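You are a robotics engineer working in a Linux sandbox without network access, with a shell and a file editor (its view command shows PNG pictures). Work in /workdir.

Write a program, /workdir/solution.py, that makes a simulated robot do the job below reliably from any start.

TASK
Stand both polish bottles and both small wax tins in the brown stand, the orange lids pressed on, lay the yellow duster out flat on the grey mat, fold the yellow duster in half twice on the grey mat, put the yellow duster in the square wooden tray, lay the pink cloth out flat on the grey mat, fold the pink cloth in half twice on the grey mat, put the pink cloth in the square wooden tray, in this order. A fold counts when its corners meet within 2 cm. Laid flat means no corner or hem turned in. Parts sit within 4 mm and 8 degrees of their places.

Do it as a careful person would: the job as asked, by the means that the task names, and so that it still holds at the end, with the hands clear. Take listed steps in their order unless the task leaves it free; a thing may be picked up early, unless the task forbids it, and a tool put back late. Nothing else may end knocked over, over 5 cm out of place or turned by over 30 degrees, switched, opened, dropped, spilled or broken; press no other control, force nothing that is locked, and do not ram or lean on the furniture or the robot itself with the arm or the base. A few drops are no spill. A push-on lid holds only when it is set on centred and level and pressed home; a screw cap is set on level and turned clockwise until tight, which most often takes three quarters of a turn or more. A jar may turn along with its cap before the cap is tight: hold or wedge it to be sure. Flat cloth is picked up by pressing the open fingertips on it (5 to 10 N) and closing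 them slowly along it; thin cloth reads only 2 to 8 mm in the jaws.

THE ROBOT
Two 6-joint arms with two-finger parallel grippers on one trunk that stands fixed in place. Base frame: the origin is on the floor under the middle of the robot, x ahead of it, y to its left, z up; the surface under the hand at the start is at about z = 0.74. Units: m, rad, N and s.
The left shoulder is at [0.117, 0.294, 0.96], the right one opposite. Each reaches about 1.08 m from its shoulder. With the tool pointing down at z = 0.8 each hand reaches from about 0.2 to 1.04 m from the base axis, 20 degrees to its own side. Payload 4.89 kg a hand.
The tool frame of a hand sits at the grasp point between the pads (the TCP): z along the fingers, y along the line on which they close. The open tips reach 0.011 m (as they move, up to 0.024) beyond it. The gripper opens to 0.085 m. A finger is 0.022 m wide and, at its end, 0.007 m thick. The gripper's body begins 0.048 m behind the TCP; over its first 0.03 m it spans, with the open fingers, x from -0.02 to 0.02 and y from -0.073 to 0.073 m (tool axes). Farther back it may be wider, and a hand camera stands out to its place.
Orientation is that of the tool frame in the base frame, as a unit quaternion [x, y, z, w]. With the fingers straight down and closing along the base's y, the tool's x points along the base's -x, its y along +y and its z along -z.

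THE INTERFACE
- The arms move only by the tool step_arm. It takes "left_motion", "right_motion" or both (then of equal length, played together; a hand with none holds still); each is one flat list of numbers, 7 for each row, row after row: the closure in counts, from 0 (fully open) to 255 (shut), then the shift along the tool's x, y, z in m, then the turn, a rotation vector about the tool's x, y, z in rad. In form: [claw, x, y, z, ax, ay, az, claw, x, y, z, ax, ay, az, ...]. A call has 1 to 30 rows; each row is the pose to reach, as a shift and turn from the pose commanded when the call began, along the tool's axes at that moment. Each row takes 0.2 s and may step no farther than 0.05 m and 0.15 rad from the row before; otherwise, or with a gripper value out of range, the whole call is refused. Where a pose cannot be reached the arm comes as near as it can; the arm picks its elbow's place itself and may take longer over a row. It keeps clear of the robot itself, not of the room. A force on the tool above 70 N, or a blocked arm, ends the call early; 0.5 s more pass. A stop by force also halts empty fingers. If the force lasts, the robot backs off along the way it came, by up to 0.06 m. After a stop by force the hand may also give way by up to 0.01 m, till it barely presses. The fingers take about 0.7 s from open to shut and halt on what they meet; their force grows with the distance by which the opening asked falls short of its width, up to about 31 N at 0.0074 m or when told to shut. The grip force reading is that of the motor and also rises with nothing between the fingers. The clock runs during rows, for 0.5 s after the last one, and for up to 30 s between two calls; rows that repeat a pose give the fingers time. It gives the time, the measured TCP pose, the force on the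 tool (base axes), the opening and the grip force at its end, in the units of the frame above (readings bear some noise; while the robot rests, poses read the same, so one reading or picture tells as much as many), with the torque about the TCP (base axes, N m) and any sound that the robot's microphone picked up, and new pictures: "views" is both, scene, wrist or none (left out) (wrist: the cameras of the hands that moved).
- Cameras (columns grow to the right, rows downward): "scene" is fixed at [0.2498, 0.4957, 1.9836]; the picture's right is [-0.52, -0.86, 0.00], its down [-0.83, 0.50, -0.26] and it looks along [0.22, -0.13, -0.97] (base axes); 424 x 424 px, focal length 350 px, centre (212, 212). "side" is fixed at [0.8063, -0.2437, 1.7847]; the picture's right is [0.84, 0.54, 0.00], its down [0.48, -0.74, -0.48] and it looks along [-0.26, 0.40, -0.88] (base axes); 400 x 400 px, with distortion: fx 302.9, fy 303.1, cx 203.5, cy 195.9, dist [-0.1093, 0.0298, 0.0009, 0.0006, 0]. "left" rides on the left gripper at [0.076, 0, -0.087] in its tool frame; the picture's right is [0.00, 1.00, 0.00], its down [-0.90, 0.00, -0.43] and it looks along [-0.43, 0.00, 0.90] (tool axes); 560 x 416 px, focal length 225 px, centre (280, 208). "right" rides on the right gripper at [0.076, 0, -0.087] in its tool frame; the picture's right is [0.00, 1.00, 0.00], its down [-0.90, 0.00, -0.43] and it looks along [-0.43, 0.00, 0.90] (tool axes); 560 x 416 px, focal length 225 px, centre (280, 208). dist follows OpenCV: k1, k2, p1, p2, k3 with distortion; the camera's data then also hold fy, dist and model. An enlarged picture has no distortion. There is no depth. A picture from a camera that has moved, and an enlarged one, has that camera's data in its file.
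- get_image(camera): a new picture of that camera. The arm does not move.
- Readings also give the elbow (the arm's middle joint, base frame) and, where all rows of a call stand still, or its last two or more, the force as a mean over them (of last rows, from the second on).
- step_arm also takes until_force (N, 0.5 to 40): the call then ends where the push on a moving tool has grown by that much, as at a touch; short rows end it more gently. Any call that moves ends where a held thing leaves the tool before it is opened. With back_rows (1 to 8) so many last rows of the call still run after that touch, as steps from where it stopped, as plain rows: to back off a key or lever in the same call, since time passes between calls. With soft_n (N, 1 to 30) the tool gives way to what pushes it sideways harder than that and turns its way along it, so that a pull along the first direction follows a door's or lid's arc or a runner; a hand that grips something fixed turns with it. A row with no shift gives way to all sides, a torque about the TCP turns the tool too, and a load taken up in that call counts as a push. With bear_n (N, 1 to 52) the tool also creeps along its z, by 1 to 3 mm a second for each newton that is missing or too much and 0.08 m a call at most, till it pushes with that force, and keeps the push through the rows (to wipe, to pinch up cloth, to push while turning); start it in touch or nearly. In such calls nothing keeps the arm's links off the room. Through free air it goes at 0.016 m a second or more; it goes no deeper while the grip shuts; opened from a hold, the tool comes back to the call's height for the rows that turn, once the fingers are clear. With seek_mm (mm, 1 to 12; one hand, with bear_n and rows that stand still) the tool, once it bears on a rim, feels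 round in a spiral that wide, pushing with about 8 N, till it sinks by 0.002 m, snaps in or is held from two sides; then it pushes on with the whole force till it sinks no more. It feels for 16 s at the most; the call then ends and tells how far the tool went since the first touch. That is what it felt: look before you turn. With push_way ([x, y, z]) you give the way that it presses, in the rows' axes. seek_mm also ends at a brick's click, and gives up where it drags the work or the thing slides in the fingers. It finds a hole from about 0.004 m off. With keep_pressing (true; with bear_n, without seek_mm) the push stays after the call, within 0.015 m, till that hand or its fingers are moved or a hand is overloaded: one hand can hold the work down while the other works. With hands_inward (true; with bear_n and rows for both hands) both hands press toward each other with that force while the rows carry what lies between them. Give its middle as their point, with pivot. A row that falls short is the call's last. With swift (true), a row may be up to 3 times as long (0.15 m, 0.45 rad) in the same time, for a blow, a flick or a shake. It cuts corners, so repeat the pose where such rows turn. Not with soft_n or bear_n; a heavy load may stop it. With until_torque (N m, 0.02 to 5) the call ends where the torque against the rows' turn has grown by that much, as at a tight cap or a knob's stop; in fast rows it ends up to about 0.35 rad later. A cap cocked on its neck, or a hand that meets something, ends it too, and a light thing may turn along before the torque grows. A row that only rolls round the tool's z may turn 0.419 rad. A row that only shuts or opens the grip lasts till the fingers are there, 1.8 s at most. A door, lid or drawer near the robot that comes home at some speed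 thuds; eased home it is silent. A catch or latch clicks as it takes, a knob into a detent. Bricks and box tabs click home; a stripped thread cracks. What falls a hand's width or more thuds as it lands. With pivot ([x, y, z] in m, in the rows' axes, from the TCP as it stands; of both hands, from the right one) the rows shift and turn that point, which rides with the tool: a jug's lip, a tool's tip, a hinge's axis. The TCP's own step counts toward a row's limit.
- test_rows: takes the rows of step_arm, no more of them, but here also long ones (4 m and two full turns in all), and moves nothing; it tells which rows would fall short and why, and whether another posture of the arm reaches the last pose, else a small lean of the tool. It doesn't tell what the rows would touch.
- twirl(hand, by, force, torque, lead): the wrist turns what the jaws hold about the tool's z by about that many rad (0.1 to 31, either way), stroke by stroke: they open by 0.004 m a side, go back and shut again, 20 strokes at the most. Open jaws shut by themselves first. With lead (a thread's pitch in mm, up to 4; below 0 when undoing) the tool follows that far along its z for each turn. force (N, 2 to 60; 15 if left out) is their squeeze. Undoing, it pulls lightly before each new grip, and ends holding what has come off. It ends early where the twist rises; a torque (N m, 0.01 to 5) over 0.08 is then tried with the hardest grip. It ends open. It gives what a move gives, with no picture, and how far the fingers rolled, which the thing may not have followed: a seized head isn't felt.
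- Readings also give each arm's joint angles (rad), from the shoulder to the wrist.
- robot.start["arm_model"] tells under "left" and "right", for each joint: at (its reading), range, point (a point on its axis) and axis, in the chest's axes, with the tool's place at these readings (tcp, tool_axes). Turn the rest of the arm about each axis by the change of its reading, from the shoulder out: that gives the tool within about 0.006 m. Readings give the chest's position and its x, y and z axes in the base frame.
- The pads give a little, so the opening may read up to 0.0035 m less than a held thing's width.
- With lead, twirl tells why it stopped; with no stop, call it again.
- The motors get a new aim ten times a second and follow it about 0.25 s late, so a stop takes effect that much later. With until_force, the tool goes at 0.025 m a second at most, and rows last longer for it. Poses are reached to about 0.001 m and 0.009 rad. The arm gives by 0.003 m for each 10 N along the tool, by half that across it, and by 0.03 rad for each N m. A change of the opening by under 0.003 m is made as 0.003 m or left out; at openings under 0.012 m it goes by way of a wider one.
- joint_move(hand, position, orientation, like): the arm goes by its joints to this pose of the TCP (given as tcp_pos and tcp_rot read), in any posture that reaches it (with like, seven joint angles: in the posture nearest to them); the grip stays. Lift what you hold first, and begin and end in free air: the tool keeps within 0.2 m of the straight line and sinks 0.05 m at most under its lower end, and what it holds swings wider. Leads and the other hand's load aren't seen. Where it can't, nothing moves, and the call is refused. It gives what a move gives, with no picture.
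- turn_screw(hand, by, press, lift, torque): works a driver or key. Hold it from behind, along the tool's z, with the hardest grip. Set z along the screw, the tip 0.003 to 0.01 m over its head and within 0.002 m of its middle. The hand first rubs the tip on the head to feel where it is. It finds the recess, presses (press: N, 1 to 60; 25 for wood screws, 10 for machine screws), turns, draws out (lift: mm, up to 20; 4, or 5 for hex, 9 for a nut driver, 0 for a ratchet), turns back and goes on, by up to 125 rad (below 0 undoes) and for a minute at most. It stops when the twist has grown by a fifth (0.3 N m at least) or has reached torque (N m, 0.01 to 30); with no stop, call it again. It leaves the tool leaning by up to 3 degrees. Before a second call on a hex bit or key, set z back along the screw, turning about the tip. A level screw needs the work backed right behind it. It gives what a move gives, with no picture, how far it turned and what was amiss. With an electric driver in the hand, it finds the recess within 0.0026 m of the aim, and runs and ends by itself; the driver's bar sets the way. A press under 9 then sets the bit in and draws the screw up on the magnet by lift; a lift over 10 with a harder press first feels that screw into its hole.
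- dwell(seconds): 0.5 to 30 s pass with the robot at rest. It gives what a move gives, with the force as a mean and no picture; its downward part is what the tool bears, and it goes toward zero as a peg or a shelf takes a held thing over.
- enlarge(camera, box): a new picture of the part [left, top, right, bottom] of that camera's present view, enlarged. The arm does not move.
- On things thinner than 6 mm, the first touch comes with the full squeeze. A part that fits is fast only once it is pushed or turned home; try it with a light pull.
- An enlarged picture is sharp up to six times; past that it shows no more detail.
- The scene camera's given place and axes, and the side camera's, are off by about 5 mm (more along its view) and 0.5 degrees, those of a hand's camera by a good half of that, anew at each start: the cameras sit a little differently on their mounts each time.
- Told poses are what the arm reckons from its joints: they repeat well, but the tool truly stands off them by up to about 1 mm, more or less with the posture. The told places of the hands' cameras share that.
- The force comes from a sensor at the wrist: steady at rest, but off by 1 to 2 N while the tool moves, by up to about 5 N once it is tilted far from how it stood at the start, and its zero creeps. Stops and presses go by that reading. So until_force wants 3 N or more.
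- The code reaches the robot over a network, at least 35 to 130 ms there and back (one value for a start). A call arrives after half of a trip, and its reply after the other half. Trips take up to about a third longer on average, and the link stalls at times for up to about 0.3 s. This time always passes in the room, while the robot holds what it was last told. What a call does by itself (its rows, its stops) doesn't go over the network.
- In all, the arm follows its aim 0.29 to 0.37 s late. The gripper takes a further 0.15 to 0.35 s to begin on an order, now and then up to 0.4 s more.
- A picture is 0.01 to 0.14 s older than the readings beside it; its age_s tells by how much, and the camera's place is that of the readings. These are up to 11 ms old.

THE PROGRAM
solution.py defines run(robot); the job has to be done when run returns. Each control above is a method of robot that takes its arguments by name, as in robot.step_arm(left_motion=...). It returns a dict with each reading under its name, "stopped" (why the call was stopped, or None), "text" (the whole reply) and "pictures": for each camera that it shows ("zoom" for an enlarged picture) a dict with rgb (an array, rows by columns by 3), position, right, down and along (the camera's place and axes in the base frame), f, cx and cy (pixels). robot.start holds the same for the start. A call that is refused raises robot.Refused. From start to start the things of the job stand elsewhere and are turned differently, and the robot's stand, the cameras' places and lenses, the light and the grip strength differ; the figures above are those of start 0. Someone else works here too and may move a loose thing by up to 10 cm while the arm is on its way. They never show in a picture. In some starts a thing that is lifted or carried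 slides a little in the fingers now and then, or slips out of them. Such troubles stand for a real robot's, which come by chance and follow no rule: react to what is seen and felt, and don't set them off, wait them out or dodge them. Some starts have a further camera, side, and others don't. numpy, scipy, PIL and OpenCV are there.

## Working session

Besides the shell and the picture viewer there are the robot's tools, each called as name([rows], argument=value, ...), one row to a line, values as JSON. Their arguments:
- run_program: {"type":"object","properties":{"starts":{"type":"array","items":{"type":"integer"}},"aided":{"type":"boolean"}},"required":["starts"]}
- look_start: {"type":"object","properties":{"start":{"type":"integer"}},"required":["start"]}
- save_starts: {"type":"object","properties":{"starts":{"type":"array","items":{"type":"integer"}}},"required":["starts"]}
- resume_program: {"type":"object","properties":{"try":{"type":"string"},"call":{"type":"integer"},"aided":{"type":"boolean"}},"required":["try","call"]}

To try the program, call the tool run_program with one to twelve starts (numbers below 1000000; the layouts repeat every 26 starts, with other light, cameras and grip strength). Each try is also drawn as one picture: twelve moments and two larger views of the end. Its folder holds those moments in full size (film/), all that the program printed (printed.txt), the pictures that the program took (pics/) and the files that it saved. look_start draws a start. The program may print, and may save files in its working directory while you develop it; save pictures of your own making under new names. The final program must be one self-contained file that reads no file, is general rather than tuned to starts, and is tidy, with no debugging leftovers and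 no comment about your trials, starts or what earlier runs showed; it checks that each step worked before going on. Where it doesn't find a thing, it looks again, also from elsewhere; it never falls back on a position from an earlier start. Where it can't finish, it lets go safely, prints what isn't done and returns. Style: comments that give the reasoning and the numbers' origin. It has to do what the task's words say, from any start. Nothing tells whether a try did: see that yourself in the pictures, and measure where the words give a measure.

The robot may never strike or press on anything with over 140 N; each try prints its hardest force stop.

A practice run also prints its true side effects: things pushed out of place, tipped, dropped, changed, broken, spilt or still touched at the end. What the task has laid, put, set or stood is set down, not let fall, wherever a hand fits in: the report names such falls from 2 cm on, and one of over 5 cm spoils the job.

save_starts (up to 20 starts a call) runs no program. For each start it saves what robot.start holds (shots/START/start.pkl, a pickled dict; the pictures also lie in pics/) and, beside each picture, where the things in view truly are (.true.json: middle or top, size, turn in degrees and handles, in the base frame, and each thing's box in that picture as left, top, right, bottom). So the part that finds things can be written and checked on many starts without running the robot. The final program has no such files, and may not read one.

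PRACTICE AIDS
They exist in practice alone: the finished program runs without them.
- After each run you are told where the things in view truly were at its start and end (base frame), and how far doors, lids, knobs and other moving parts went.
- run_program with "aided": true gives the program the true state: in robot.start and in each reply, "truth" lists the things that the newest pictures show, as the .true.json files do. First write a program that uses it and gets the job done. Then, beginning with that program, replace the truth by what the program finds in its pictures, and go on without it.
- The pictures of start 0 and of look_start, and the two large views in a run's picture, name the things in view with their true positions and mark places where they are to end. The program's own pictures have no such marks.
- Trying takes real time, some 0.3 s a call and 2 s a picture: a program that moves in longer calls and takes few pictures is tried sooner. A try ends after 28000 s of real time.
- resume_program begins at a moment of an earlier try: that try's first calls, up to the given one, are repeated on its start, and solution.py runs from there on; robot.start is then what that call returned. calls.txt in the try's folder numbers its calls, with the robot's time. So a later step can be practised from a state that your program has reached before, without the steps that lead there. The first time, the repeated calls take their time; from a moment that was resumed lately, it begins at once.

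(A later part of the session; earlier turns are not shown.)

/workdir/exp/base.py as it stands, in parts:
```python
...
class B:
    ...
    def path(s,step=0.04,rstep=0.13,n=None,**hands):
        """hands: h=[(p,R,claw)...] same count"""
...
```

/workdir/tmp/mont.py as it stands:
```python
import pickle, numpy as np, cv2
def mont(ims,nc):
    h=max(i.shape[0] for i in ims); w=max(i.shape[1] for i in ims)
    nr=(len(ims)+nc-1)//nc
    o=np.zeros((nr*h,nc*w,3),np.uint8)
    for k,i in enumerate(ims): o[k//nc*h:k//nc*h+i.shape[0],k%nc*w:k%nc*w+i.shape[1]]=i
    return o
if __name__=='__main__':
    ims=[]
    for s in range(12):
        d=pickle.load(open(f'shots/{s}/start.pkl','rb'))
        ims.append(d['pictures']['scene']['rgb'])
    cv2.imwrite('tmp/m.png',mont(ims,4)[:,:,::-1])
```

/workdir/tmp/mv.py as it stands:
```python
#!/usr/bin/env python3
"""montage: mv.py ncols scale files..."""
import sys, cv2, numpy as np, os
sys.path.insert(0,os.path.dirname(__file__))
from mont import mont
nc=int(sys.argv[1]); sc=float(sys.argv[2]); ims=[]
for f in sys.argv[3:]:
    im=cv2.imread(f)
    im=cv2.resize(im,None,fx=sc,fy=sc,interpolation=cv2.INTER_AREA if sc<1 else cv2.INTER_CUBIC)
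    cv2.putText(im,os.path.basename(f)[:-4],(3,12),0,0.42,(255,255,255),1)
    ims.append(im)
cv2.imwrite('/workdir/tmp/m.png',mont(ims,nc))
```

```bash
cd /workdir; for s in 0 1 4 7 23; do echo == $s; grep -v '^mount\|^mat' runs/013_start$s/log.txt | cut -c1-260; done
```

```text
== 0
scan 1 50.7 79 area 0.0196 [0.0, 0.0, 0.0, 0.0, 0.0, 0.0, 0.0, 0.0, 0.0] (0.23, [[0.747, 0.925, 0.741], [0.729, 0.854, 0.741], [0.682, 0.793, 0.783], [0.725, 0.887, 0.741]])
  touch 56.9 [np.float64(0.740016909054608)]
  bear 58.1 [(np.float64(0.7397), np.float64(4.89))]
  shut 65.0 [(np.float64(0.7412), np.float64(6.16), 0.0028)]
  lifted 66.4 [(0.0028, 5.4)]
scan 2 89.4 209 area 0.0449 [0.0, 0.0, 0.0, 0.0, 0.0, 0.31, 0.0] (0.49, [[0.601, 0.355, 0.743], [0.495, 0.24, 0.743], [0.502, 0.311, 0.76], [0.606, 0.474, 0.743]])
  pair 0.08 Grip(xy=array([0.6606, 0.3835]), closing=np.float64(-2.894637345101077)) Grip(xy=array([0.6342, 0.477 ]), closing=np.float64(-2.8038872512213784)) False None
  pair 0.08 Grip(xy=array([0.6588, 0.3947]), closing=np.float64(-2.95652637339412)) Grip(xy=array([0.6342, 0.477 ]), closing=np.float64(-2.8038872512213784)) False None
  pair 0.08 Grip(xy=array([0.6606, 0.3835]), closing=np.float64(-2.894637345101077)) Grip(xy=array([0.637, 0.469]), closing=np.float64(-2.8661628892866187)) False None
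  pair 0.08 Grip(xy=array([0.6588, 0.3947]), closing=np.float64(-2.95652637339412)) Grip(xy=array([0.637, 0.469]), closing=np.float64(-2.8661628892866187)) False None
  pair 0.07 Grip(xy=array([0.6635, 0.3749]), closing=np.float64(-2.931265471020634)) Grip(xy=array([0.6342, 0.477 ]), closing=np.float64(-2.8038872512213784)) False None
  pair 0.07 Grip(xy=array([0.6565, 0.4027]), closing=np.float64(-2.882641866263767)) Grip(xy=array([0.6342, 0.477 ]), closing=np.float64(-2.8038872512213784)) False None
  pair 0.07 Grip(xy=array([0.6635, 0.3749]), closing=np.float64(-2.931265471020634)) Grip(xy=array([0.637, 0.469]), closing=np.float64(-2.8661628892866187)) False None
  pair 0.07 Grip(xy=array([0.6565, 0.4027]), closing=np.float64(-2.882641866263767)) Grip(xy=array([0.637, 0.469]), closing=np.float64(-2.8661628892866187)) False None
  pair 0.07 Grip(xy=array([0.6606, 0.3835]), closing=np.float64(-2.894637345101077)) Grip(xy=array([0.6394, 0.4591]), closing=np.float64(-2.85792965936331)) False None
  pair 0.07 Grip(xy=array([0.6634, 0.3715]), closing=np.float64(-2.9554096358900614)) Grip(xy=array([0.6342, 0.477 ]), closing=np.float64(-2.8038872512213784)) False None
  pair 0.07 Grip(xy=array([0.6588, 0.3947]), closing=np.float64(-2.95652637339412)) Grip(xy=array([0.6279, 0.4919]), closing=np.float64(-2.7416616914023217)) False None
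  pair 0.07 Grip(xy=array([0.6606, 0.3835]), closing=np.float64(-2.894637345101077)) Grip(xy=array([0.6312, 0.4846]), closing=np.float64(-2.725989261443693)) False None
  touch 95.7 [np.float64(0.7433171485486224)]
  bear 96.9 [(np.float64(0.743), np.float64(4.33))]
  shut 103.8 [(np.float64(0.7439), np.float64(6.01), 0.0017)]
  lifted 105.2 [(0.0017, 5.6)]
scan 3 125.3 330 area 0.0380 [1.0, 0.0, 0.11, 0.0, 0.0, 0.0, 0.0, 0.0, 0.0] (0.42, [[0.64, 0.317, 0.751], [0.534, 0.464, 0.753], [0.566, 0.318, 0.759], [0.511, 0.242, 0.743]])
  pair 0.25 Grip(xy=array([0.507 , 0.2663]), closing=np.float64(2.1843834037328955)) Grip(xy=array([0.6511, 0.342 ]), closing=np.float64(1.9915076719203075)) False (np.float64(1.0871246147994302), 1, 0.2)
  touch 131.3 [np.float64(0.7452705876312384), np.float64(0.7445716871652035)]
  bear 132.5 [(np.float64(0.7446), np.float64(5.17)), (np.float64(0.7443), np.float64(5.07))]
  shut 139.9 [(np.float64(0.7458), np.float64(6.04), 0.0028), (np.float64(0.7454), np.float64(5.94), 0.0028)]
  lifted 141.3 [(0.0028, 6.8), (0.0025, 3.0)]
  stretch 148.7 0.16392212776500956 0.25202511234838604 [(array([-0.4,  0.8,  0.8]), 0.0025), (array([ 0.5, -1.1,  0.2]), 0.0025)]
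scan 4 170.7 500 area 0.0861 [1.0, 0.23, 0.32, 0.19] (0.92, [[0.744, 0.502, 0.747], [0.458, 0.503, 0.747], [0.454, 0.19, 0.743], [0.738, 0.215, 0.743]])
  pair 0.52 Grip(xy=array([0.483 , 0.4924]), closing=np.float64(0.08646555665506504)) Grip(xy=array([0.4754, 0.2026]), closing=np.float64(0.006544570357554594)) False (np.float64(0.025917764607663152), -1, 0)
  touch 177.9 [np.float64(0.7424166691169264), np.float64(0.7427167650782707)]
  bear 179.1 [(np.float64(0.742), np.float64(4.4)), (np.float64(0.7423), np.float64(4.86))]
  shut 186.1 [(np.float64(0.7434), np.float64(6.13), 0.0028), (np.float64(0.7448), np.float64(6.14), 0.0025)]
  lifted 187.6 [(0.0028, 5.3), (0.0025, 5.1)]
  stretch 194.3 0.28638052877223497 0.29882107053086693 [(array([-0.4, -2. ,  0.6]), 0.0028), (array([ 1.9,  0.4, -2.4]), 0.0025)]
scan 5 216.5 655 area 0.0837 [0.31, 0.13, 0.18, 0.03] (0.89, [[0.685, 0.508, 0.75], [0.433, 0.48, 0.743], [0.437, 0.178, 0.743], [0.696, 0.204, 0.743]])
  pair 0.34 Grip(xy=array([0.673, 0.218]), closing=np.float64(-3.108222420564065)) Grip(xy=array([0.6614, 0.4947]), closing=np.float64(-3.131691049729983)) False (np.float64(-0.0418867242669001), 1, 0)
  touch 223.5 [np.float64(0.7423167649422547), np.float64(0.7428171487854627)]
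  bear 224.7 [(np.float64(0.7421), np.float64(4.64)), (np.float64(0.7425), np.float64(4.13))]
  shut 232.0 [(np.float64(0.7435), np.float64(5.99), 0.0028), (np.float64(0.7437), np.float64(6.0), 0.0036)]
  lifted 233.4 [(0.0028, 6.8), (0.0036, 6.1)]
  stretch 240.1 0.2768365358977229 0.2870316541072303 [(array([ 0.5, -1.3, -0.3]), 0.0028), (array([-0.3,  0.5,  0. ]), 0.0036)]
scan 6 261.9 802 area 0.0831 [0.0, 0.0, 0.15, 0.96] (0.89, [[0.721, 0.487, 0.744], [0.461, 0.479, 0.753], [0.454, 0.172, 0.743], [0.724, 0.187, 0.747]])
  pair 0.48 Grip(xy=array([0.4819, 0.4671]), closing=np.float64(-0.25866555721380974)) Grip(xy=array([0.4734, 0.1845]), closing=np.float64(0.025437276394206006)) False (np.float64(0.03006973832066251), -1, 0)
  touch 269.7 [np.float64(0.7429167651111103), np.float64(0.7428167170902564)]
  bear 270.9 [(np.float64(0.7426), np.float64(4.73)), (np.float64(0.7425), np.float64(4.93))]
  shut 278.0 [(np.float64(0.7442), np.float64(6.02), 0.0031), (np.float64(0.7441), np.float64(6.05), 0.0025)]
  lifted 279.4 [(0.0028, 6.1), (0.0025, 6.3)]
  stretch 286.1 0.2810986091304948 0.2914467926978181 [(array([-0.5, -2.4,  0.6]), 0.0028), (array([ 1.9,  0.7, -2.4]), 0.0025)]
FAILED the pink cloth does not lie flat
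end 296.3 947.6762974262238
== 1
scan 1 54.3 86 area 0.0204 [0.0, 0.0, 0.0, 0.0, 0.0, 0.0, 0.0, 0.0, 0.0] (0.24, [[0.834, 0.679, 0.741], [0.806, 0.602, 0.741], [0.798, 0.528, 0.781], [0.788, 0.659, 0.742]])
  touch 61.7 [np.float64(0.7428174844996226)]
  bear 63.0 [(np.float64(0.7423), np.float64(5.05))]
  shut 70.0 [(np.float64(0.7443), np.float64(6.09), 0.0032)]
  lifted 72.2 [(0.0017, 39.6)]
scan 2 96.6 241 area 0.0416 [0.0, 0.0, 0.01, 0.25, 1.0, 0.0] (0.45, [[0.573, -0.035, 0.765], [0.716, 0.053, 0.755], [0.679, 0.321, 0.743], [0.557, 0.071, 0.743]])
  pair 0.26 Grip(xy=array([0.6896, 0.2995]), closing=np.float64(-0.7082351342564362)) Grip(xy=array([0.5829, 0.0721]), closing=np.float64(-0.42080006137803516)) False (np.float64(0.43889636545464494), -1, 0)
  touch 103.4 [np.float64(0.7426169089430403), np.float64(0.7439171483254207)]
  bear 104.7 [(np.float64(0.7425), np.float64(4.5)), (np.float64(0.7434), np.float64(4.38))]
  shut 116.5 [(np.float64(0.7441), np.float64(5.97), 0.0027), (np.float64(0.7447), np.float64(5.98), 0.0)]
  !! 117.9 ['stopped in row 4 (right hand): the held thing left the tool; the commanded pose is now the measured one']
TROUBLE stopped in row 4 (right hand): the held thing left the tool; the commanded pose is now the measured one
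scan 3 134.6 369 area 0.0423 [0.0, 0.0, 0.0, 0.16, 1.0, 0.0] (0.46, [[0.555, -0.022, 0.767], [0.712, 0.06, 0.755], [0.686, 0.33, 0.743], [0.544, 0.079, 0.743]])
  pair 0.31 Grip(xy=array([0.6965, 0.3091]), closing=np.float64(-0.659413245548611)) Grip(xy=array([0.57  , 0.0801]), closing=np.float64(-0.43218740854776483)) False (np.float64(0.5049730747509935), -1, 0)
  touch 141.3 [np.float64(0.7434169091590718), np.float64(0.7442169089267338)]
  bear 142.7 [(np.float64(0.7428), np.float64(4.51)), (np.float64(0.7437), np.float64(4.41))]
  shut 150.3 [(np.float64(0.744), np.float64(5.97), 0.0027), (np.float64(0.7447), np.float64(5.91), 0.0017)]
  lifted 152.5 [(0.0027, 9.1), (0.0, 32.3)]
TROUBLE a pinch caught nothing
scan 4 172.9 487 area 0.0435 [0.0, 0.0, 0.0, 0.34, 1.0, 0.02] (0.47, [[0.535, -0.01, 0.765], [0.717, 0.062, 0.757], [0.685, 0.336, 0.743], [0.533, 0.089, 0.743]])
  pair 0.3 Grip(xy=array([0.6546, 0.263 ]), closing=np.float64(-0.6487070965330558)) Grip(xy=array([0.5582, 0.0893]), closing=np.float64(-0.5070542543022315)) False (np.float64(0.506672723404233), -1, 0.2)
  touch 179.9 [np.float64(0.7452769883180057), np.float64(0.745686466019518)]
  bear 181.3 [(np.float64(0.745), np.float64(4.29)), (np.float64(0.7452), np.float64(4.37))]
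  shut 188.4 [(np.float64(0.7455), np.float64(5.64), 0.0027), (np.float64(0.7456), np.float64(6.32), 0.0027)]
  lifted 190.0 [(0.0027, 6.6), (0.0027, 6.1)]
  stretch 196.6 0.19960680803971514 0.21017769923505056 [(array([0.9, 0.6, 0.5]), 0.0023), (array([0.7, 0.4, 0.4]), 0.0027)]
scan 5 220.6 662 area 0.0887 [0.34, 0.08, 0.9, 0.53] (0.94, [[0.839, 0.009, 0.743], [0.842, 0.298, 0.749], [0.533, 0.31, 0.743], [0.531, 0.025, 0.743]])
  pair 0.45 Grip(xy=array([0.5461, 0.0485]), closing=np.float64(1.4399323646457671)) Grip(xy=array([0.8264, 0.0348]), closing=np.float64(1.5296663013231648)) False (np.float64(1.6194731934256357), 1, 0)
  touch 227.2 [np.float64(0.742916765003649), np.float64(0.7429167170662785)]
  bear 228.6 [(np.float64(0.7424), np.float64(4.02)), (np.float64(0.7426), np.float64(5.0))]
  shut 240.3 [(np.float64(0.7438), np.float64(6.04), 0.0027), (np.float64(0.7441), np.float64(6.28), 0.0027)]
  lifted 241.9 [(0.0027, 10.2), (0.0023, 16.9)]
  stretch 248.8 0.28010580448552036 0.2887330106117402 [(array([ 0.2, -2.9,  0.9]), 0.0027), (array([ 0.1,  3.2, -0.3]), 0.0023)]
scan 6 271.2 837 area 0.0858 [0.85, 0.26, 0.14, 0.75] (0.91, [[0.858, 0.28, 0.743], [0.576, 0.283, 0.749], [0.578, -0.029, 0.743], [0.859, -0.016, 0.743]])
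  pair 0.67 Grip(xy=array([ 0.5888, -0.0068]), closing=np.float64(1.5735343064167124)) Grip(xy=array([0.847 , 0.0061]), closing=np.float64(1.804988456331544)) True (np.float64(1.5208478302052129), 1, 0)
  touch 277.7 [np.float64(0.7426169090678111), np.float64(0.7427167170834923)]
  bear 279.0 [(np.float64(0.7424), np.float64(4.94)), (np.float64(0.7425), np.float64(4.55))]
  shut 286.6 [(np.float64(0.7438), np.float64(6.02), 0.0032), (np.float64(0.7443), np.float64(6.15), 0.0023)]
  lifted 288.2 [(0.0032, 8.9), (0.0023, 4.7)]
  stretch 294.2 0.2588625943421234 0.266028719448361 [(array([ 0.1, -1.2,  0.8]), 0.0032), (array([-0.5,  1.7, -0.3]), 0.0023)]
FAILED the pink cloth does not lie flat
end 302.8 971.4086759090424
== 4
FAILED no clear way for the left hand
end 44.7 68.54458904266357
== 7
FAILED no clear way for the left hand
end 44.5 65.08408260345459
== 23
FAILED no clear way for the left hand
end 50.9 77.79958653450012
```

```bash
cd /workdir && python3 tmp/mv.py 6 0.55 runs/013_start0/scan_*.png runs/013_start1/scan_*.png
```

```text
(no output)
```

View /workdir/tmp/m.png

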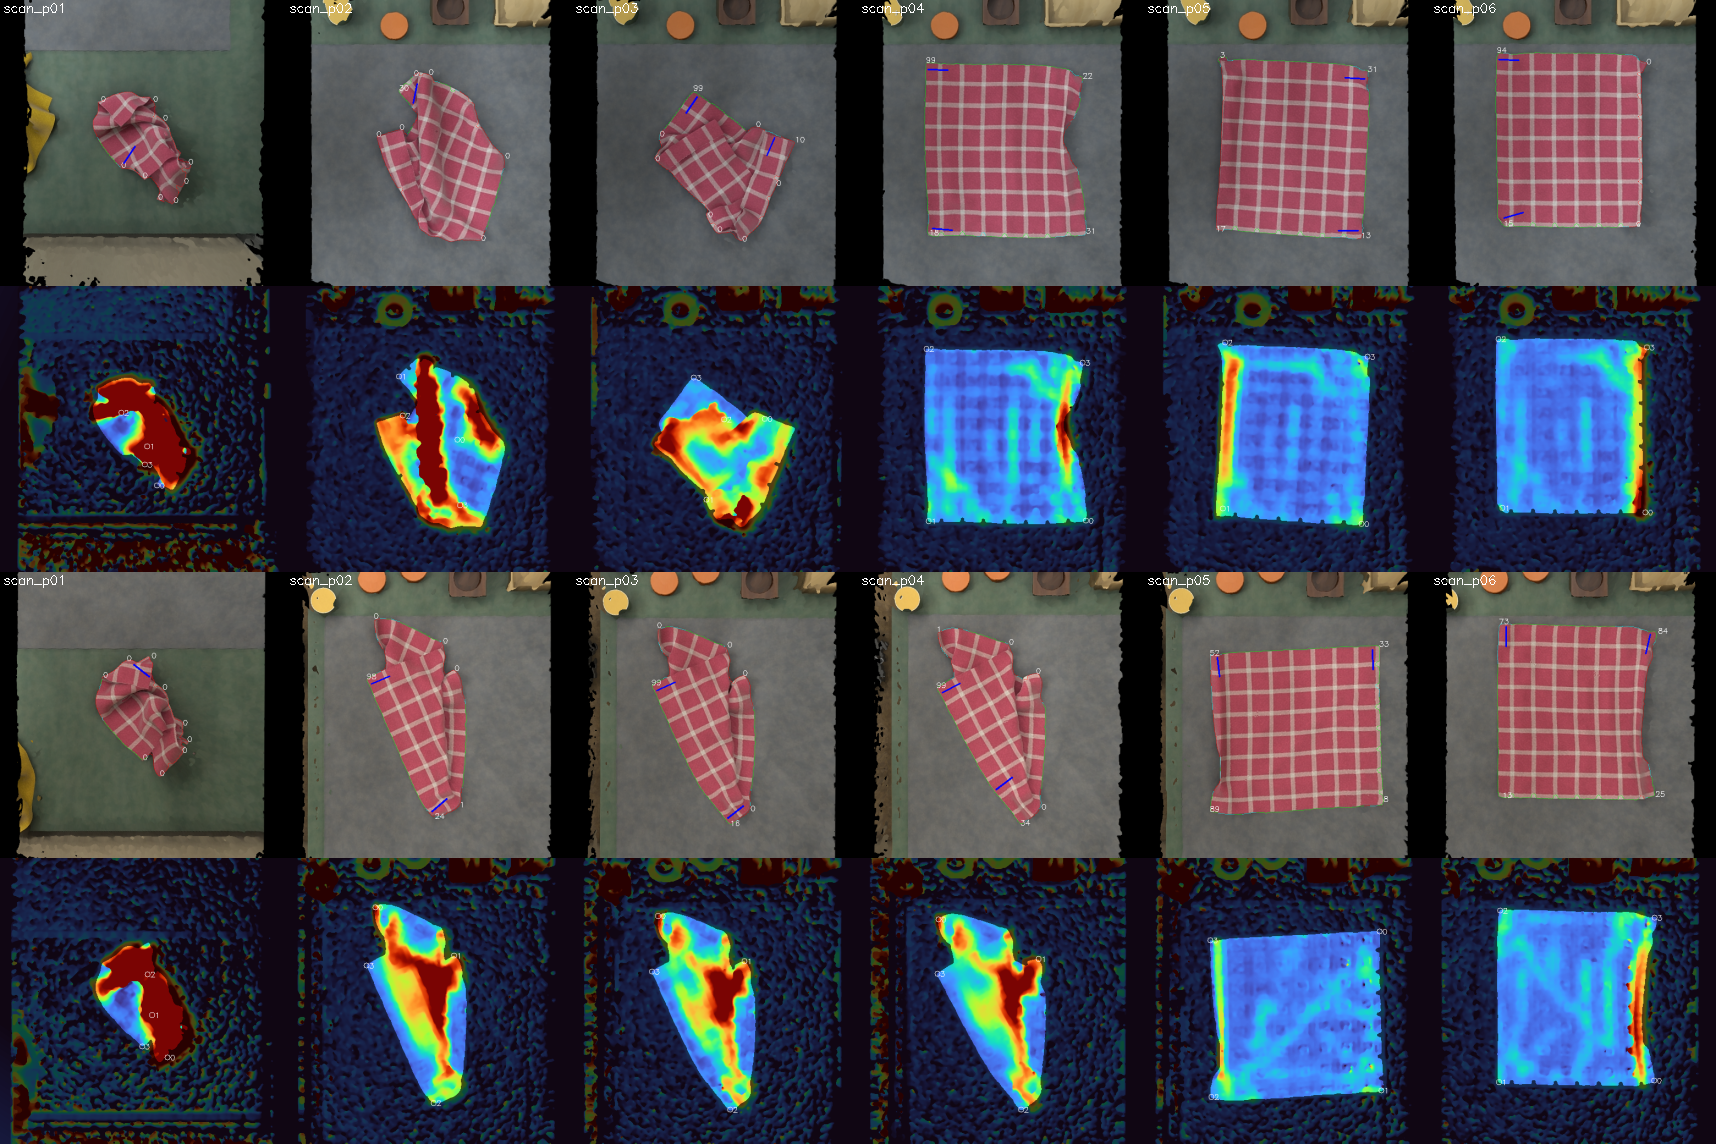

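```bash
cd /workdir && for s in 2 19 6; do echo == $s; grep -v '^mount\|^mat\|touch\|bear\|None$' runs/013_start$s/log.txt | sed 's/np.float64//g; s/array//g' | cut -c1-230; done; python3 tmp/mv.py 6 0.42 runs/013_start2/scan_*.png runs/013_start19/scan_*.png runs/013_start6/scan_*.png
```

```text
== 2
scan 1 54.9 78 area 0.0201 [0.0, 0.0, 0.0, 0.0, 0.0, 0.0, 0.0] (0.24, [[0.447, 0.8, 0.747], [0.44, 0.892, 0.741], [0.396, 1.058, 0.753], [0.431, 0.835, 0.768]])
  shut 69.5 [((0.7412), (6.13), 0.0027)]
  lifted 71.0 [(0.0023, 2.5)]
scan 2 95.5 202 area 0.0366 [0.79, 0.0, 0.8, 0.01, 0.87, 0.0] (0.42, [[0.504, 0.222, 0.741], [0.417, 0.416, 0.743], [0.589, 0.61, 0.743], [0.491, 0.401, 0.743]])
  pair 0.31 Grip(xy=([0.444 , 0.4173]), closing=(0.5897556768361224)) Grip(xy=([0.5185, 0.2427]), closing=(0.48311985629467835)) True ((-0.4032108342770524), -1, 0.2)
  shut 109.0 [((0.7458), (6.43), 0.007), ((0.7432), (6.38), 0.002)]
  lifted 110.6 [(0.0027, 2.6), (0.0016, 26.4)]
  stretch 118.7 0.18960298581709845 0.29100153095007436 [(([-0.3, -0.8,  0.1]), 0.002), (([-0.4,  1.5, -0.5]), 0.002)]
scan 3 142.2 347 area 0.0818 [0.06, 1.0, 0.9, 0.05] (0.89, [[0.444, 0.278, 0.743], [0.452, 0.569, 0.743], [0.702, 0.596, 0.743], [0.703, 0.32, 0.77]])
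  pair 0.34 Grip(xy=([0.6862, 0.3426]), closing=(2.520959056065416)) Grip(xy=([0.6786, 0.5793]), closing=(-3.0163498182203847)) False ((-0.032104090051239265), 1, 0)
  shut 159.5 [((0.7434), (6.15), 0.0027), ((0.7461), (6.78), 0.0027)]
  lifted 161.1 [(0.0027, 3.8), (0.0023, 5.7)]
  stretch 167.5 0.2373314253468238 0.26076290390788476 [(([ 0. ,  0.4, -0.2]), 0.0012), (([-0.2,  0.3,  0. ]), 0.0023)]
scan 4 200.5 517 area 0.0291 [0.0, 0.37, 0.0, 0.0, 0.0, 0.0] (0.33, [[0.485, 0.231, 0.741], [0.42, 0.304, 0.743], [0.47, 0.351, 0.756], [0.726, 0.306, 0.752]])
  shut 216.4 [((0.7435), (6.25), 0.0035)]
  lifted 218.0 [(0.0027, 3.0)]
scan 5 241.3 641 area 0.0344 [0.0, 0.0, 0.0, 0.0, 0.0, 0.0, 0.0] (0.39, [[0.609, 0.377, 0.75], [0.494, 0.33, 0.746], [0.448, 0.417, 0.743], [0.581, 0.626, 0.75]])
  pair 0.09 Grip(xy=([0.5778, 0.4243]), closing=(2.981086506435343)) Grip(xy=([0.602 , 0.5765]), closing=(-3.0821356638085775)) False ((0.15785927615990225), 1, 0.2)
  shut 256.9 [((0.745), (6.32), 0.0016), ((0.7496), (6.65), 0.0039)]
  lifted 258.5 [(0.0016, 26.8), (0.0027, 3.7)]
  stretch 264.8 0.154618644865284 0.21284891762434222 [(([ 0.3, -1.3, -0.1]), 0.0016), (([-0.4,  2.2, -0.2]), 0.0027)]
scan 6 288.1 809 area 0.0569 [1.0, 0.0, 0.0, 0.03, 0.27] (0.62, [[0.477, 0.501, 0.753], [0.589, 0.234, 0.75], [0.582, 0.339, 0.745], [0.687, 0.604, 0.749]])
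  shut 301.2 [((0.7432), (6.6), 0.002)]
  lifted 302.7 [(0.002, 26.5)]
FAILED the yellow duster does not lie flat
end 313.3 900.7939524650574
== 19
scan 1 52.6 85 area 0.0135 [0.34, 0.0, 0.0, 0.0, 0.0, 0.0, 0.0] (0.17, [[0.436, 0.68, 0.741], [0.425, 0.749, 0.741], [0.299, 0.865, 0.741], [0.407, 0.735, 0.772]])
  shut 69.2 [((0.7435), (6.11), 0.0029)]
  lifted 70.7 [(0.0029, 4.6)]
scan 2 95.3 233 area 0.0355 [0.78, 0.0, 0.0, 0.0, 0.0, 0.0] (0.41, [[0.572, 0.497, 0.755], [0.544, 0.234, 0.743], [0.472, 0.125, 0.743], [0.618, 0.268, 0.743]])
  pair 0.11 Grip(xy=([0.4649, 0.1506]), closing=(2.3090321893036547)) Grip(xy=([0.5162, 0.1987]), closing=(2.297859216162287)) False ((0.8185969094525909), 1, 0.4)
  shut 112.4 [((0.7487), (7.19), 0.0032), ((0.7467), (6.15), 0.0019)]
  lifted 114.5 [(0.0019, 36.1), (0.0019, 12.2)]
  stretch 120.7 0.06857864852147758 0.10516685604161714 [(([ 0.2, -4.1, -0.5]), 0.0019), (([ 1. ,  1.4, -0.4]), 0.0019)]
scan 3 143.6 405 area 0.0375 [0.55, 0.0, 0.0, 0.0, 0.0, 0.0, 0.0] (0.43, [[0.404, 0.368, 0.743], [0.488, 0.314, 0.743], [0.705, 0.222, 0.743], [0.617, 0.381, 0.743]])
  shut 159.4 [((0.7439), (5.89), 0.0019)]
  lifted 161.1 [(0.0019, 6.5)]
scan 4 182.6 531 area 0.0375 [0.8, 0.0, 0.02, 0.0, 0.0] (0.42, [[0.562, 0.09, 0.747], [0.516, 0.189, 0.765], [0.557, 0.449, 0.747], [0.494, 0.24, 0.745]])
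  pair 0.13 Grip(xy=([0.5614, 0.1186]), closing=(2.120333011150537)) Grip(xy=([0.6192, 0.1531]), closing=(2.149160258471483)) False ((1.0323002282607625), 1, 0.4)
  shut 200.0 [((0.7471), (7.35), 0.0038), ((0.7482), (7.08), 0.0016)]
  lifted 202.1 [(0.0019, 35.4), (0.0016, 35.8)]
  stretch 207.9 0.06716375668068965 0.07603795655729217 [(([ 0.2, -4.1,  0.3]), 0.0019), (([ 1.5,  1.9, -0.4]), 0.0016)]
scan 5 231.4 750 area 0.0448 [1.0, 0.0, 0.01, 0.0, 0.0] (0.5, [[0.698, 0.261, 0.743], [0.458, 0.226, 0.745], [0.372, 0.368, 0.743], [0.52, 0.33, 0.754]])
  pair 0.31 Grip(xy=([0.4703, 0.2512]), closing=(1.6546844317690872)) Grip(xy=([0.6843, 0.2767]), closing=(1.7558915459680822)) False ((1.4521744376346861), 1, 0.2)
  shut 246.6 [((0.7452), (6.51), 0.0029), ((0.7469), (6.3), 0.0064)]
  lifted 248.1 [(0.0029, 7.6), (0.0026, 6.1)]
  stretch 254.3 0.2155173068302119 0.22241628909542221 [(([ 0. , -2.7,  0.4]), 0.0029), (([0.6, 1.1, 0. ]), 0.0026)]
scan 6 276.2 918 area 0.0813 [0.01, 0.04, 0.0, 1.0, 1.0] (0.88, [[0.687, 0.431, 0.756], [0.728, 0.19, 0.743], [0.435, 0.156, 0.747], [0.436, 0.451, 0.743]])
  pair 0.33 Grip(xy=([0.4493, 0.182 ]), closing=(1.5577998289500792)) Grip(xy=([0.6863, 0.1872]), closing=(1.6342332079863446)) False ((1.5488530975384194), 1, 0)
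  shut 296.6 [((0.7448), (6.04), 0.0038), ((0.7441), (6.05), 0.0029)]
  lifted 298.0 [(0.0032, 6.7), (0.0029, 9.3)]
  stretch 304.0 0.23843280323101282 0.25229872581806145 [(([ 0.6,  0. , -0.3]), 0.0026), (([-0.1, -0.2, -0.3]), 0.0029)]
FAILED the yellow duster does not lie flat
end 312.2 1073.920976638794
== 6
scan 1 50.1 80 area 0.0222 [0.0, 0.0, 0.0, 0.0, 0.0, 0.0, 0.0, 0.98] (0.26, [[0.807, 0.952, 0.741], [0.797, 0.85, 0.741], [0.762, 0.797, 0.784], [0.736, 0.91, 0.745]])
  shut 65.5 [((0.7417), (6.14), 0.0012)]
  lifted 66.9 [(0.0007, 0.1)]
TROUBLE a pinch caught nothing
scan 2 84.5 160 area 0.0223 [0.0, 0.0, 0.0, 0.0, 0.0, 0.0, 0.0, 0.01] (0.26, [[0.807, 0.952, 0.741], [0.797, 0.85, 0.741], [0.762, 0.798, 0.784], [0.731, 0.914, 0.747]])
  shut 100.7 [((0.7416), (6.05), 0.0019)]
  lifted 102.1 [(0.0019, 35.8)]
scan 3 125.2 290 area 0.0310 [0.0, 0.0, 0.0, 0.0, 0.0, 0.0, 0.0] (0.34, [[0.591, 0.342, 0.743], [0.476, 0.198, 0.76], [0.627, 0.368, 0.747], [0.671, 0.466, 0.765]])
  shut 139.8 [((0.7452), (5.94), 0.0029)]
  lifted 141.2 [(0.0024, 7.6)]
scan 4 162.1 421 area 0.0321 [0.0, 0.75, 0.0, 0.0, 0.0, 0.0] (0.35, [[0.651, 0.42, 0.748], [0.493, 0.239, 0.749], [0.642, 0.252, 0.75], [0.648, 0.445, 0.743]])
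  pair 0.09 Grip(xy=([0.6218, 0.2637]), closing=(3.0767451429316948)) Grip(xy=([0.6261, 0.3285]), closing=(2.835604168866435)) False ((0.0659745089198207), 1, 0.4)
  shut 178.5 [((0.7491), (7.45), 0.0031), ((0.7463), (6.93), 0.0024)]
  lifted 179.9 [(0.0031, 35.5), (0.0024, 8.1)]
  stretch 184.7 0.0638563475454615 0.06714908342269205 [(([-0.6, -0.6, -0.2]), 0.0029), (([0.1, 0.3, 0.5]), 0.0024)]
scan 5 207.3 601 area 0.0286 [0.11, 0.16, 0.0, 0.0, 0.0, 0.0, 0.0, 0.0, 0.0] (0.32, [[0.724, 0.436, 0.747], [0.656, 0.301, 0.743], [0.773, 0.292, 0.747], [0.612, 0.402, 0.743]])
  pair 0.1 Grip(xy=([0.6595, 0.3048]), closing=(1.4308425561105038)) Grip(xy=([0.7634, 0.3173]), closing=(1.570715798717075)) False ((1.4511818270794095), 1, 0.4)
  shut 222.2 [((0.7484), (7.28), 0.0024), ((0.7471), (6.55), 0.0031)]
  lifted 223.6 [(0.0024, 12.8), (0.0029, 4.3)]
  stretch 232.7 0.10494265437554302 0.21879748692955123 [(([-0.3, -3.1, -1. ]), 0.0024), (([0. , 2.8, 0.2]), 0.0017)]
scan 6 255.5 794 area 0.0696 [0.0, 0.0, 0.29, 0.02] (0.76, [[0.53, 0.242, 0.746], [0.779, 0.241, 0.746], [0.801, 0.464, 0.743], [0.529, 0.472, 0.743]])
  pair 0.24 Grip(xy=([0.5494, 0.4582]), closing=(-0.04986602224750657)) Grip(xy=([0.551 , 0.2311]), closing=(-0.0628064898189608)) False ((-0.007035020922880886), -1, 0.4)
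  shut 270.7 [((0.7477), (6.8), 0.0007), ((0.7476), (7.15), 0.0029)]
  lifted 272.3 [(0.0005, 35.6), (0.0024, 6.6)]
TROUBLE a pinch caught nothing
FAILED the pink cloth does not lie flat
end 279.8 879.7970113754272
```

View /workdir/tmp/m.png

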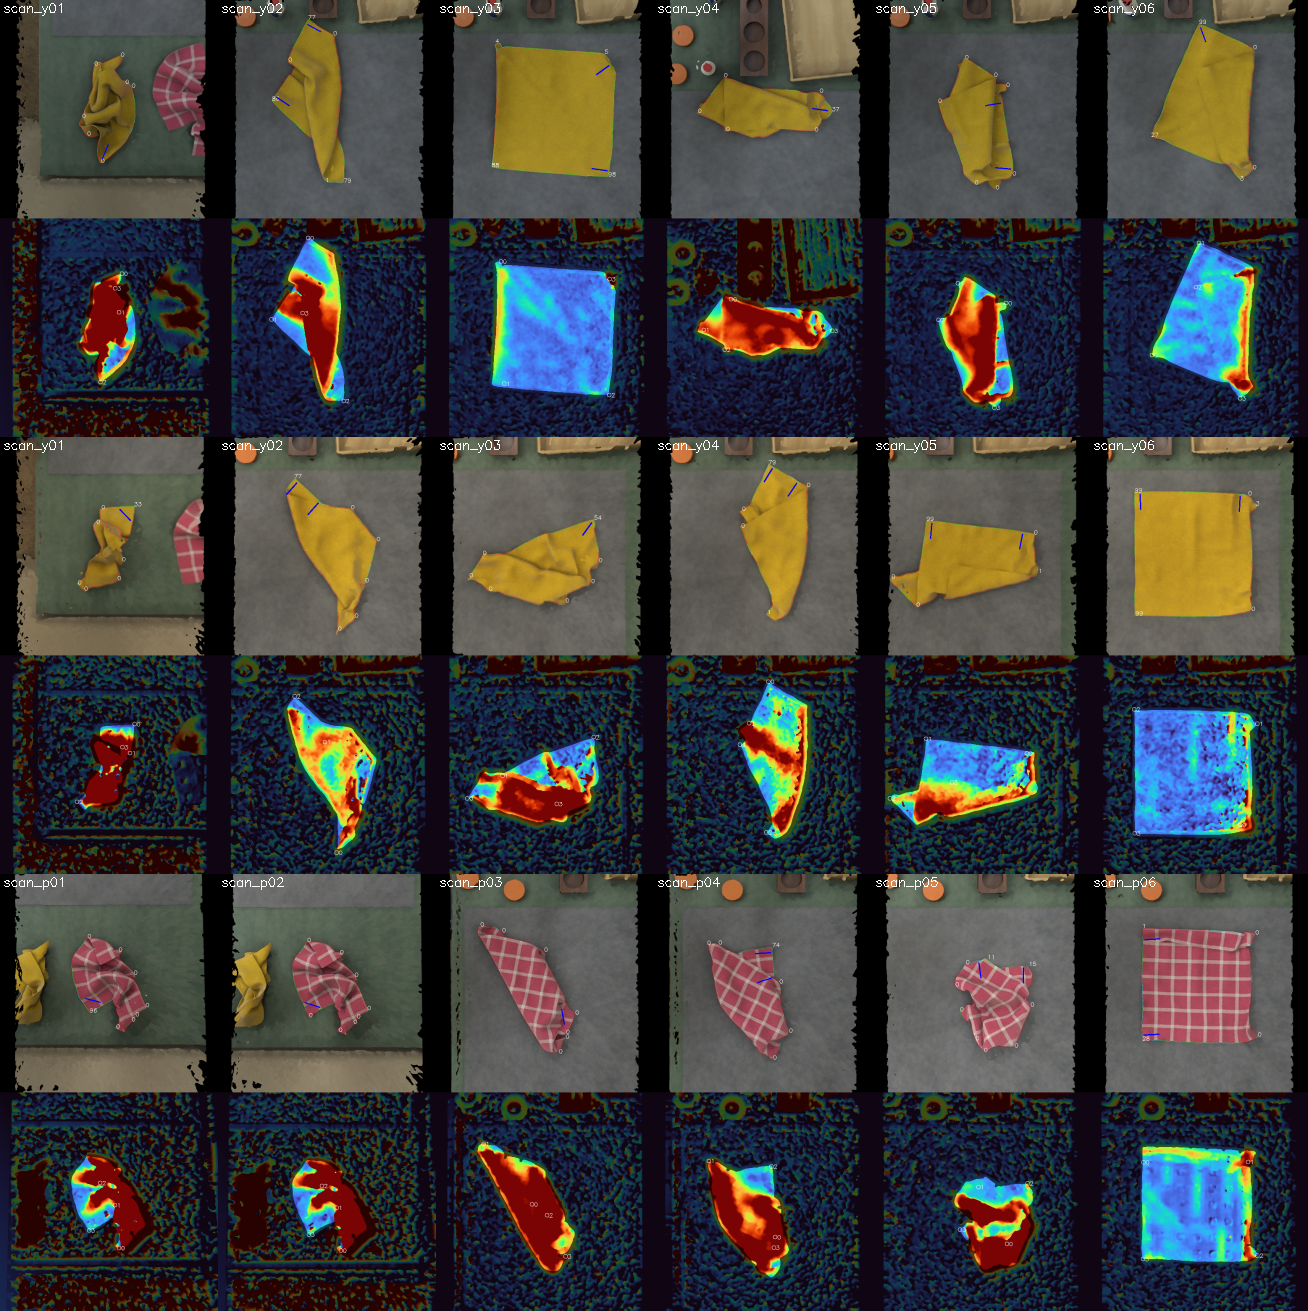

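```bash
cd /workdir && ls runs/013_start7/film shots/7/pics | head -30; python3 tmp/mv.py 3 1.2 shots/7/pics/000_scene.png shots/4/pics/000_scene.png shots/7/pics/000_left.png runs/013_start7/film/*01*.png runs/013_start4/film/*09*.png shots/7/pics/000_side.png 2>&1 | tail -1
```

```text
runs/013_start7/film:
00_0s.png
01_5s.png
02_5s.png
03_11s.png
04_17s.png
05_24s.png
06_24s.png
07_30s.png
08_35s.png
09_41s.png
10_41s.png
11_45s.png

shots/7/pics:
000_left.json
000_left.png
000_left.true.json
000_right.json
000_right.png
000_right.true.json
000_scene.json
000_scene.png
000_scene.true.json
000_side.json
000_side.png
000_side.true.json
```

View /workdir/runs/013_start7/film.png

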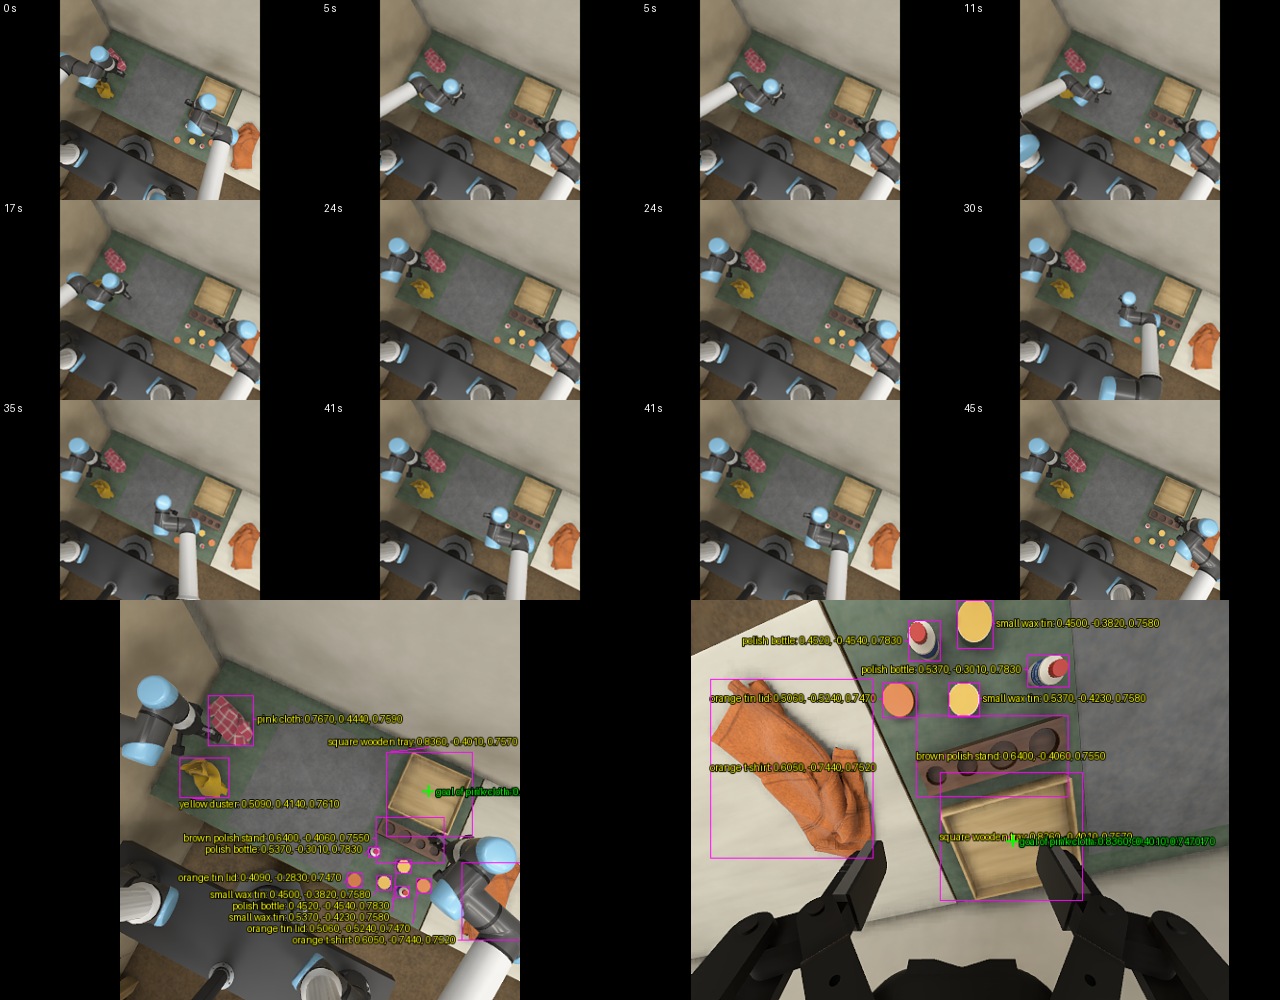

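```bash
cd /workdir && ls runs/013_start0/pics | grep -v json | tr '\n' ' '; echo; python3 - <<'EOF'
import cv2,numpy as np,glob,sys
sys.path.insert(0,'tmp')
from mont import mont
ims=[]
for s,n in [(0,'p04'),(0,'p05'),(1,'p06'),(2,'y03'),(19,'y06'),(6,'p06')]:
    im=cv2.imread(f'runs/013_start{s}/scan_{n}.png')[70:450,70:450]
    ims.append(cv2.resize(im,None,fx=1.5,fy=1.5,interpolation=cv2.INTER_CUBIC))
cv2.imwrite('tmp/m.png',mont(ims,3))
EOF
```

```text
000_left.png 000_right.png 000_scene.png 000_side.png 003_left.png 006_left.png 008_left.png 011_left.png 013_left.png 016_left.png 018_left.png 022_right.png 025_right.png 027_right.png 030_right.png 032_right.png 035_right.png 037_left.png 041_zoom.png 043_zoom.png 045_zoom.png 048_zoom.png 067_zoom.png 069_zoom.png 071_zoom.png 074_zoom.png 091_zoom.png 093_zoom.png 095_zoom.png 097_zoom.png 109_left.png 118_zoom.png 120_zoom.png 122_zoom.png 124_zoom.png 135_left.png 143_zoom.png 146_zoom.png 148_zoom.png 150_zoom.png 161_left.png 169_zoom.png 171_zoom.png 173_zoom.png 175_zoom.png 186_left.png 
```

View /workdir/tmp/m.png

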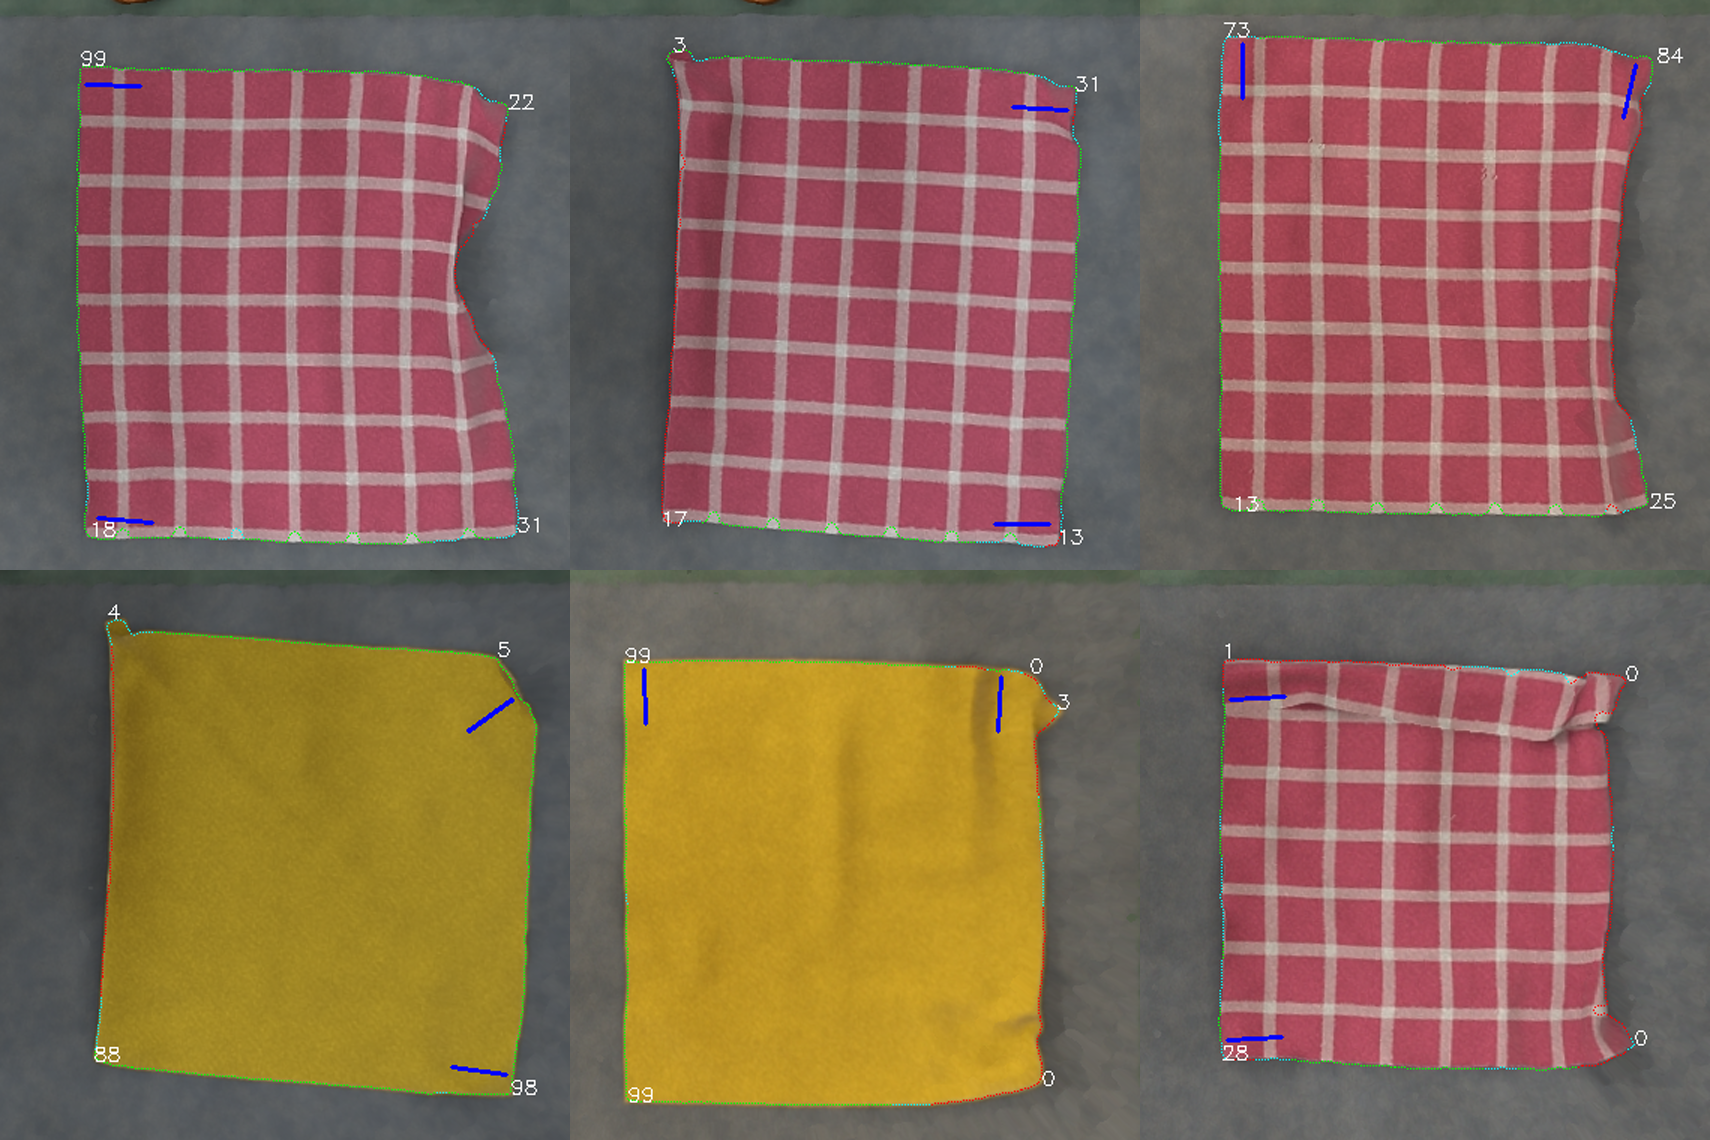

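```bash
cd /workdir && python3 tmp/mv.py 3 1.0 runs/013_start0/pics/{109,135,161}_left.png $(ls runs/013_start2/pics/1*_left.png | head -2)  $(ls runs/013_start19/pics/1*_left.png | tail -1)
```

```text
(no output)
```

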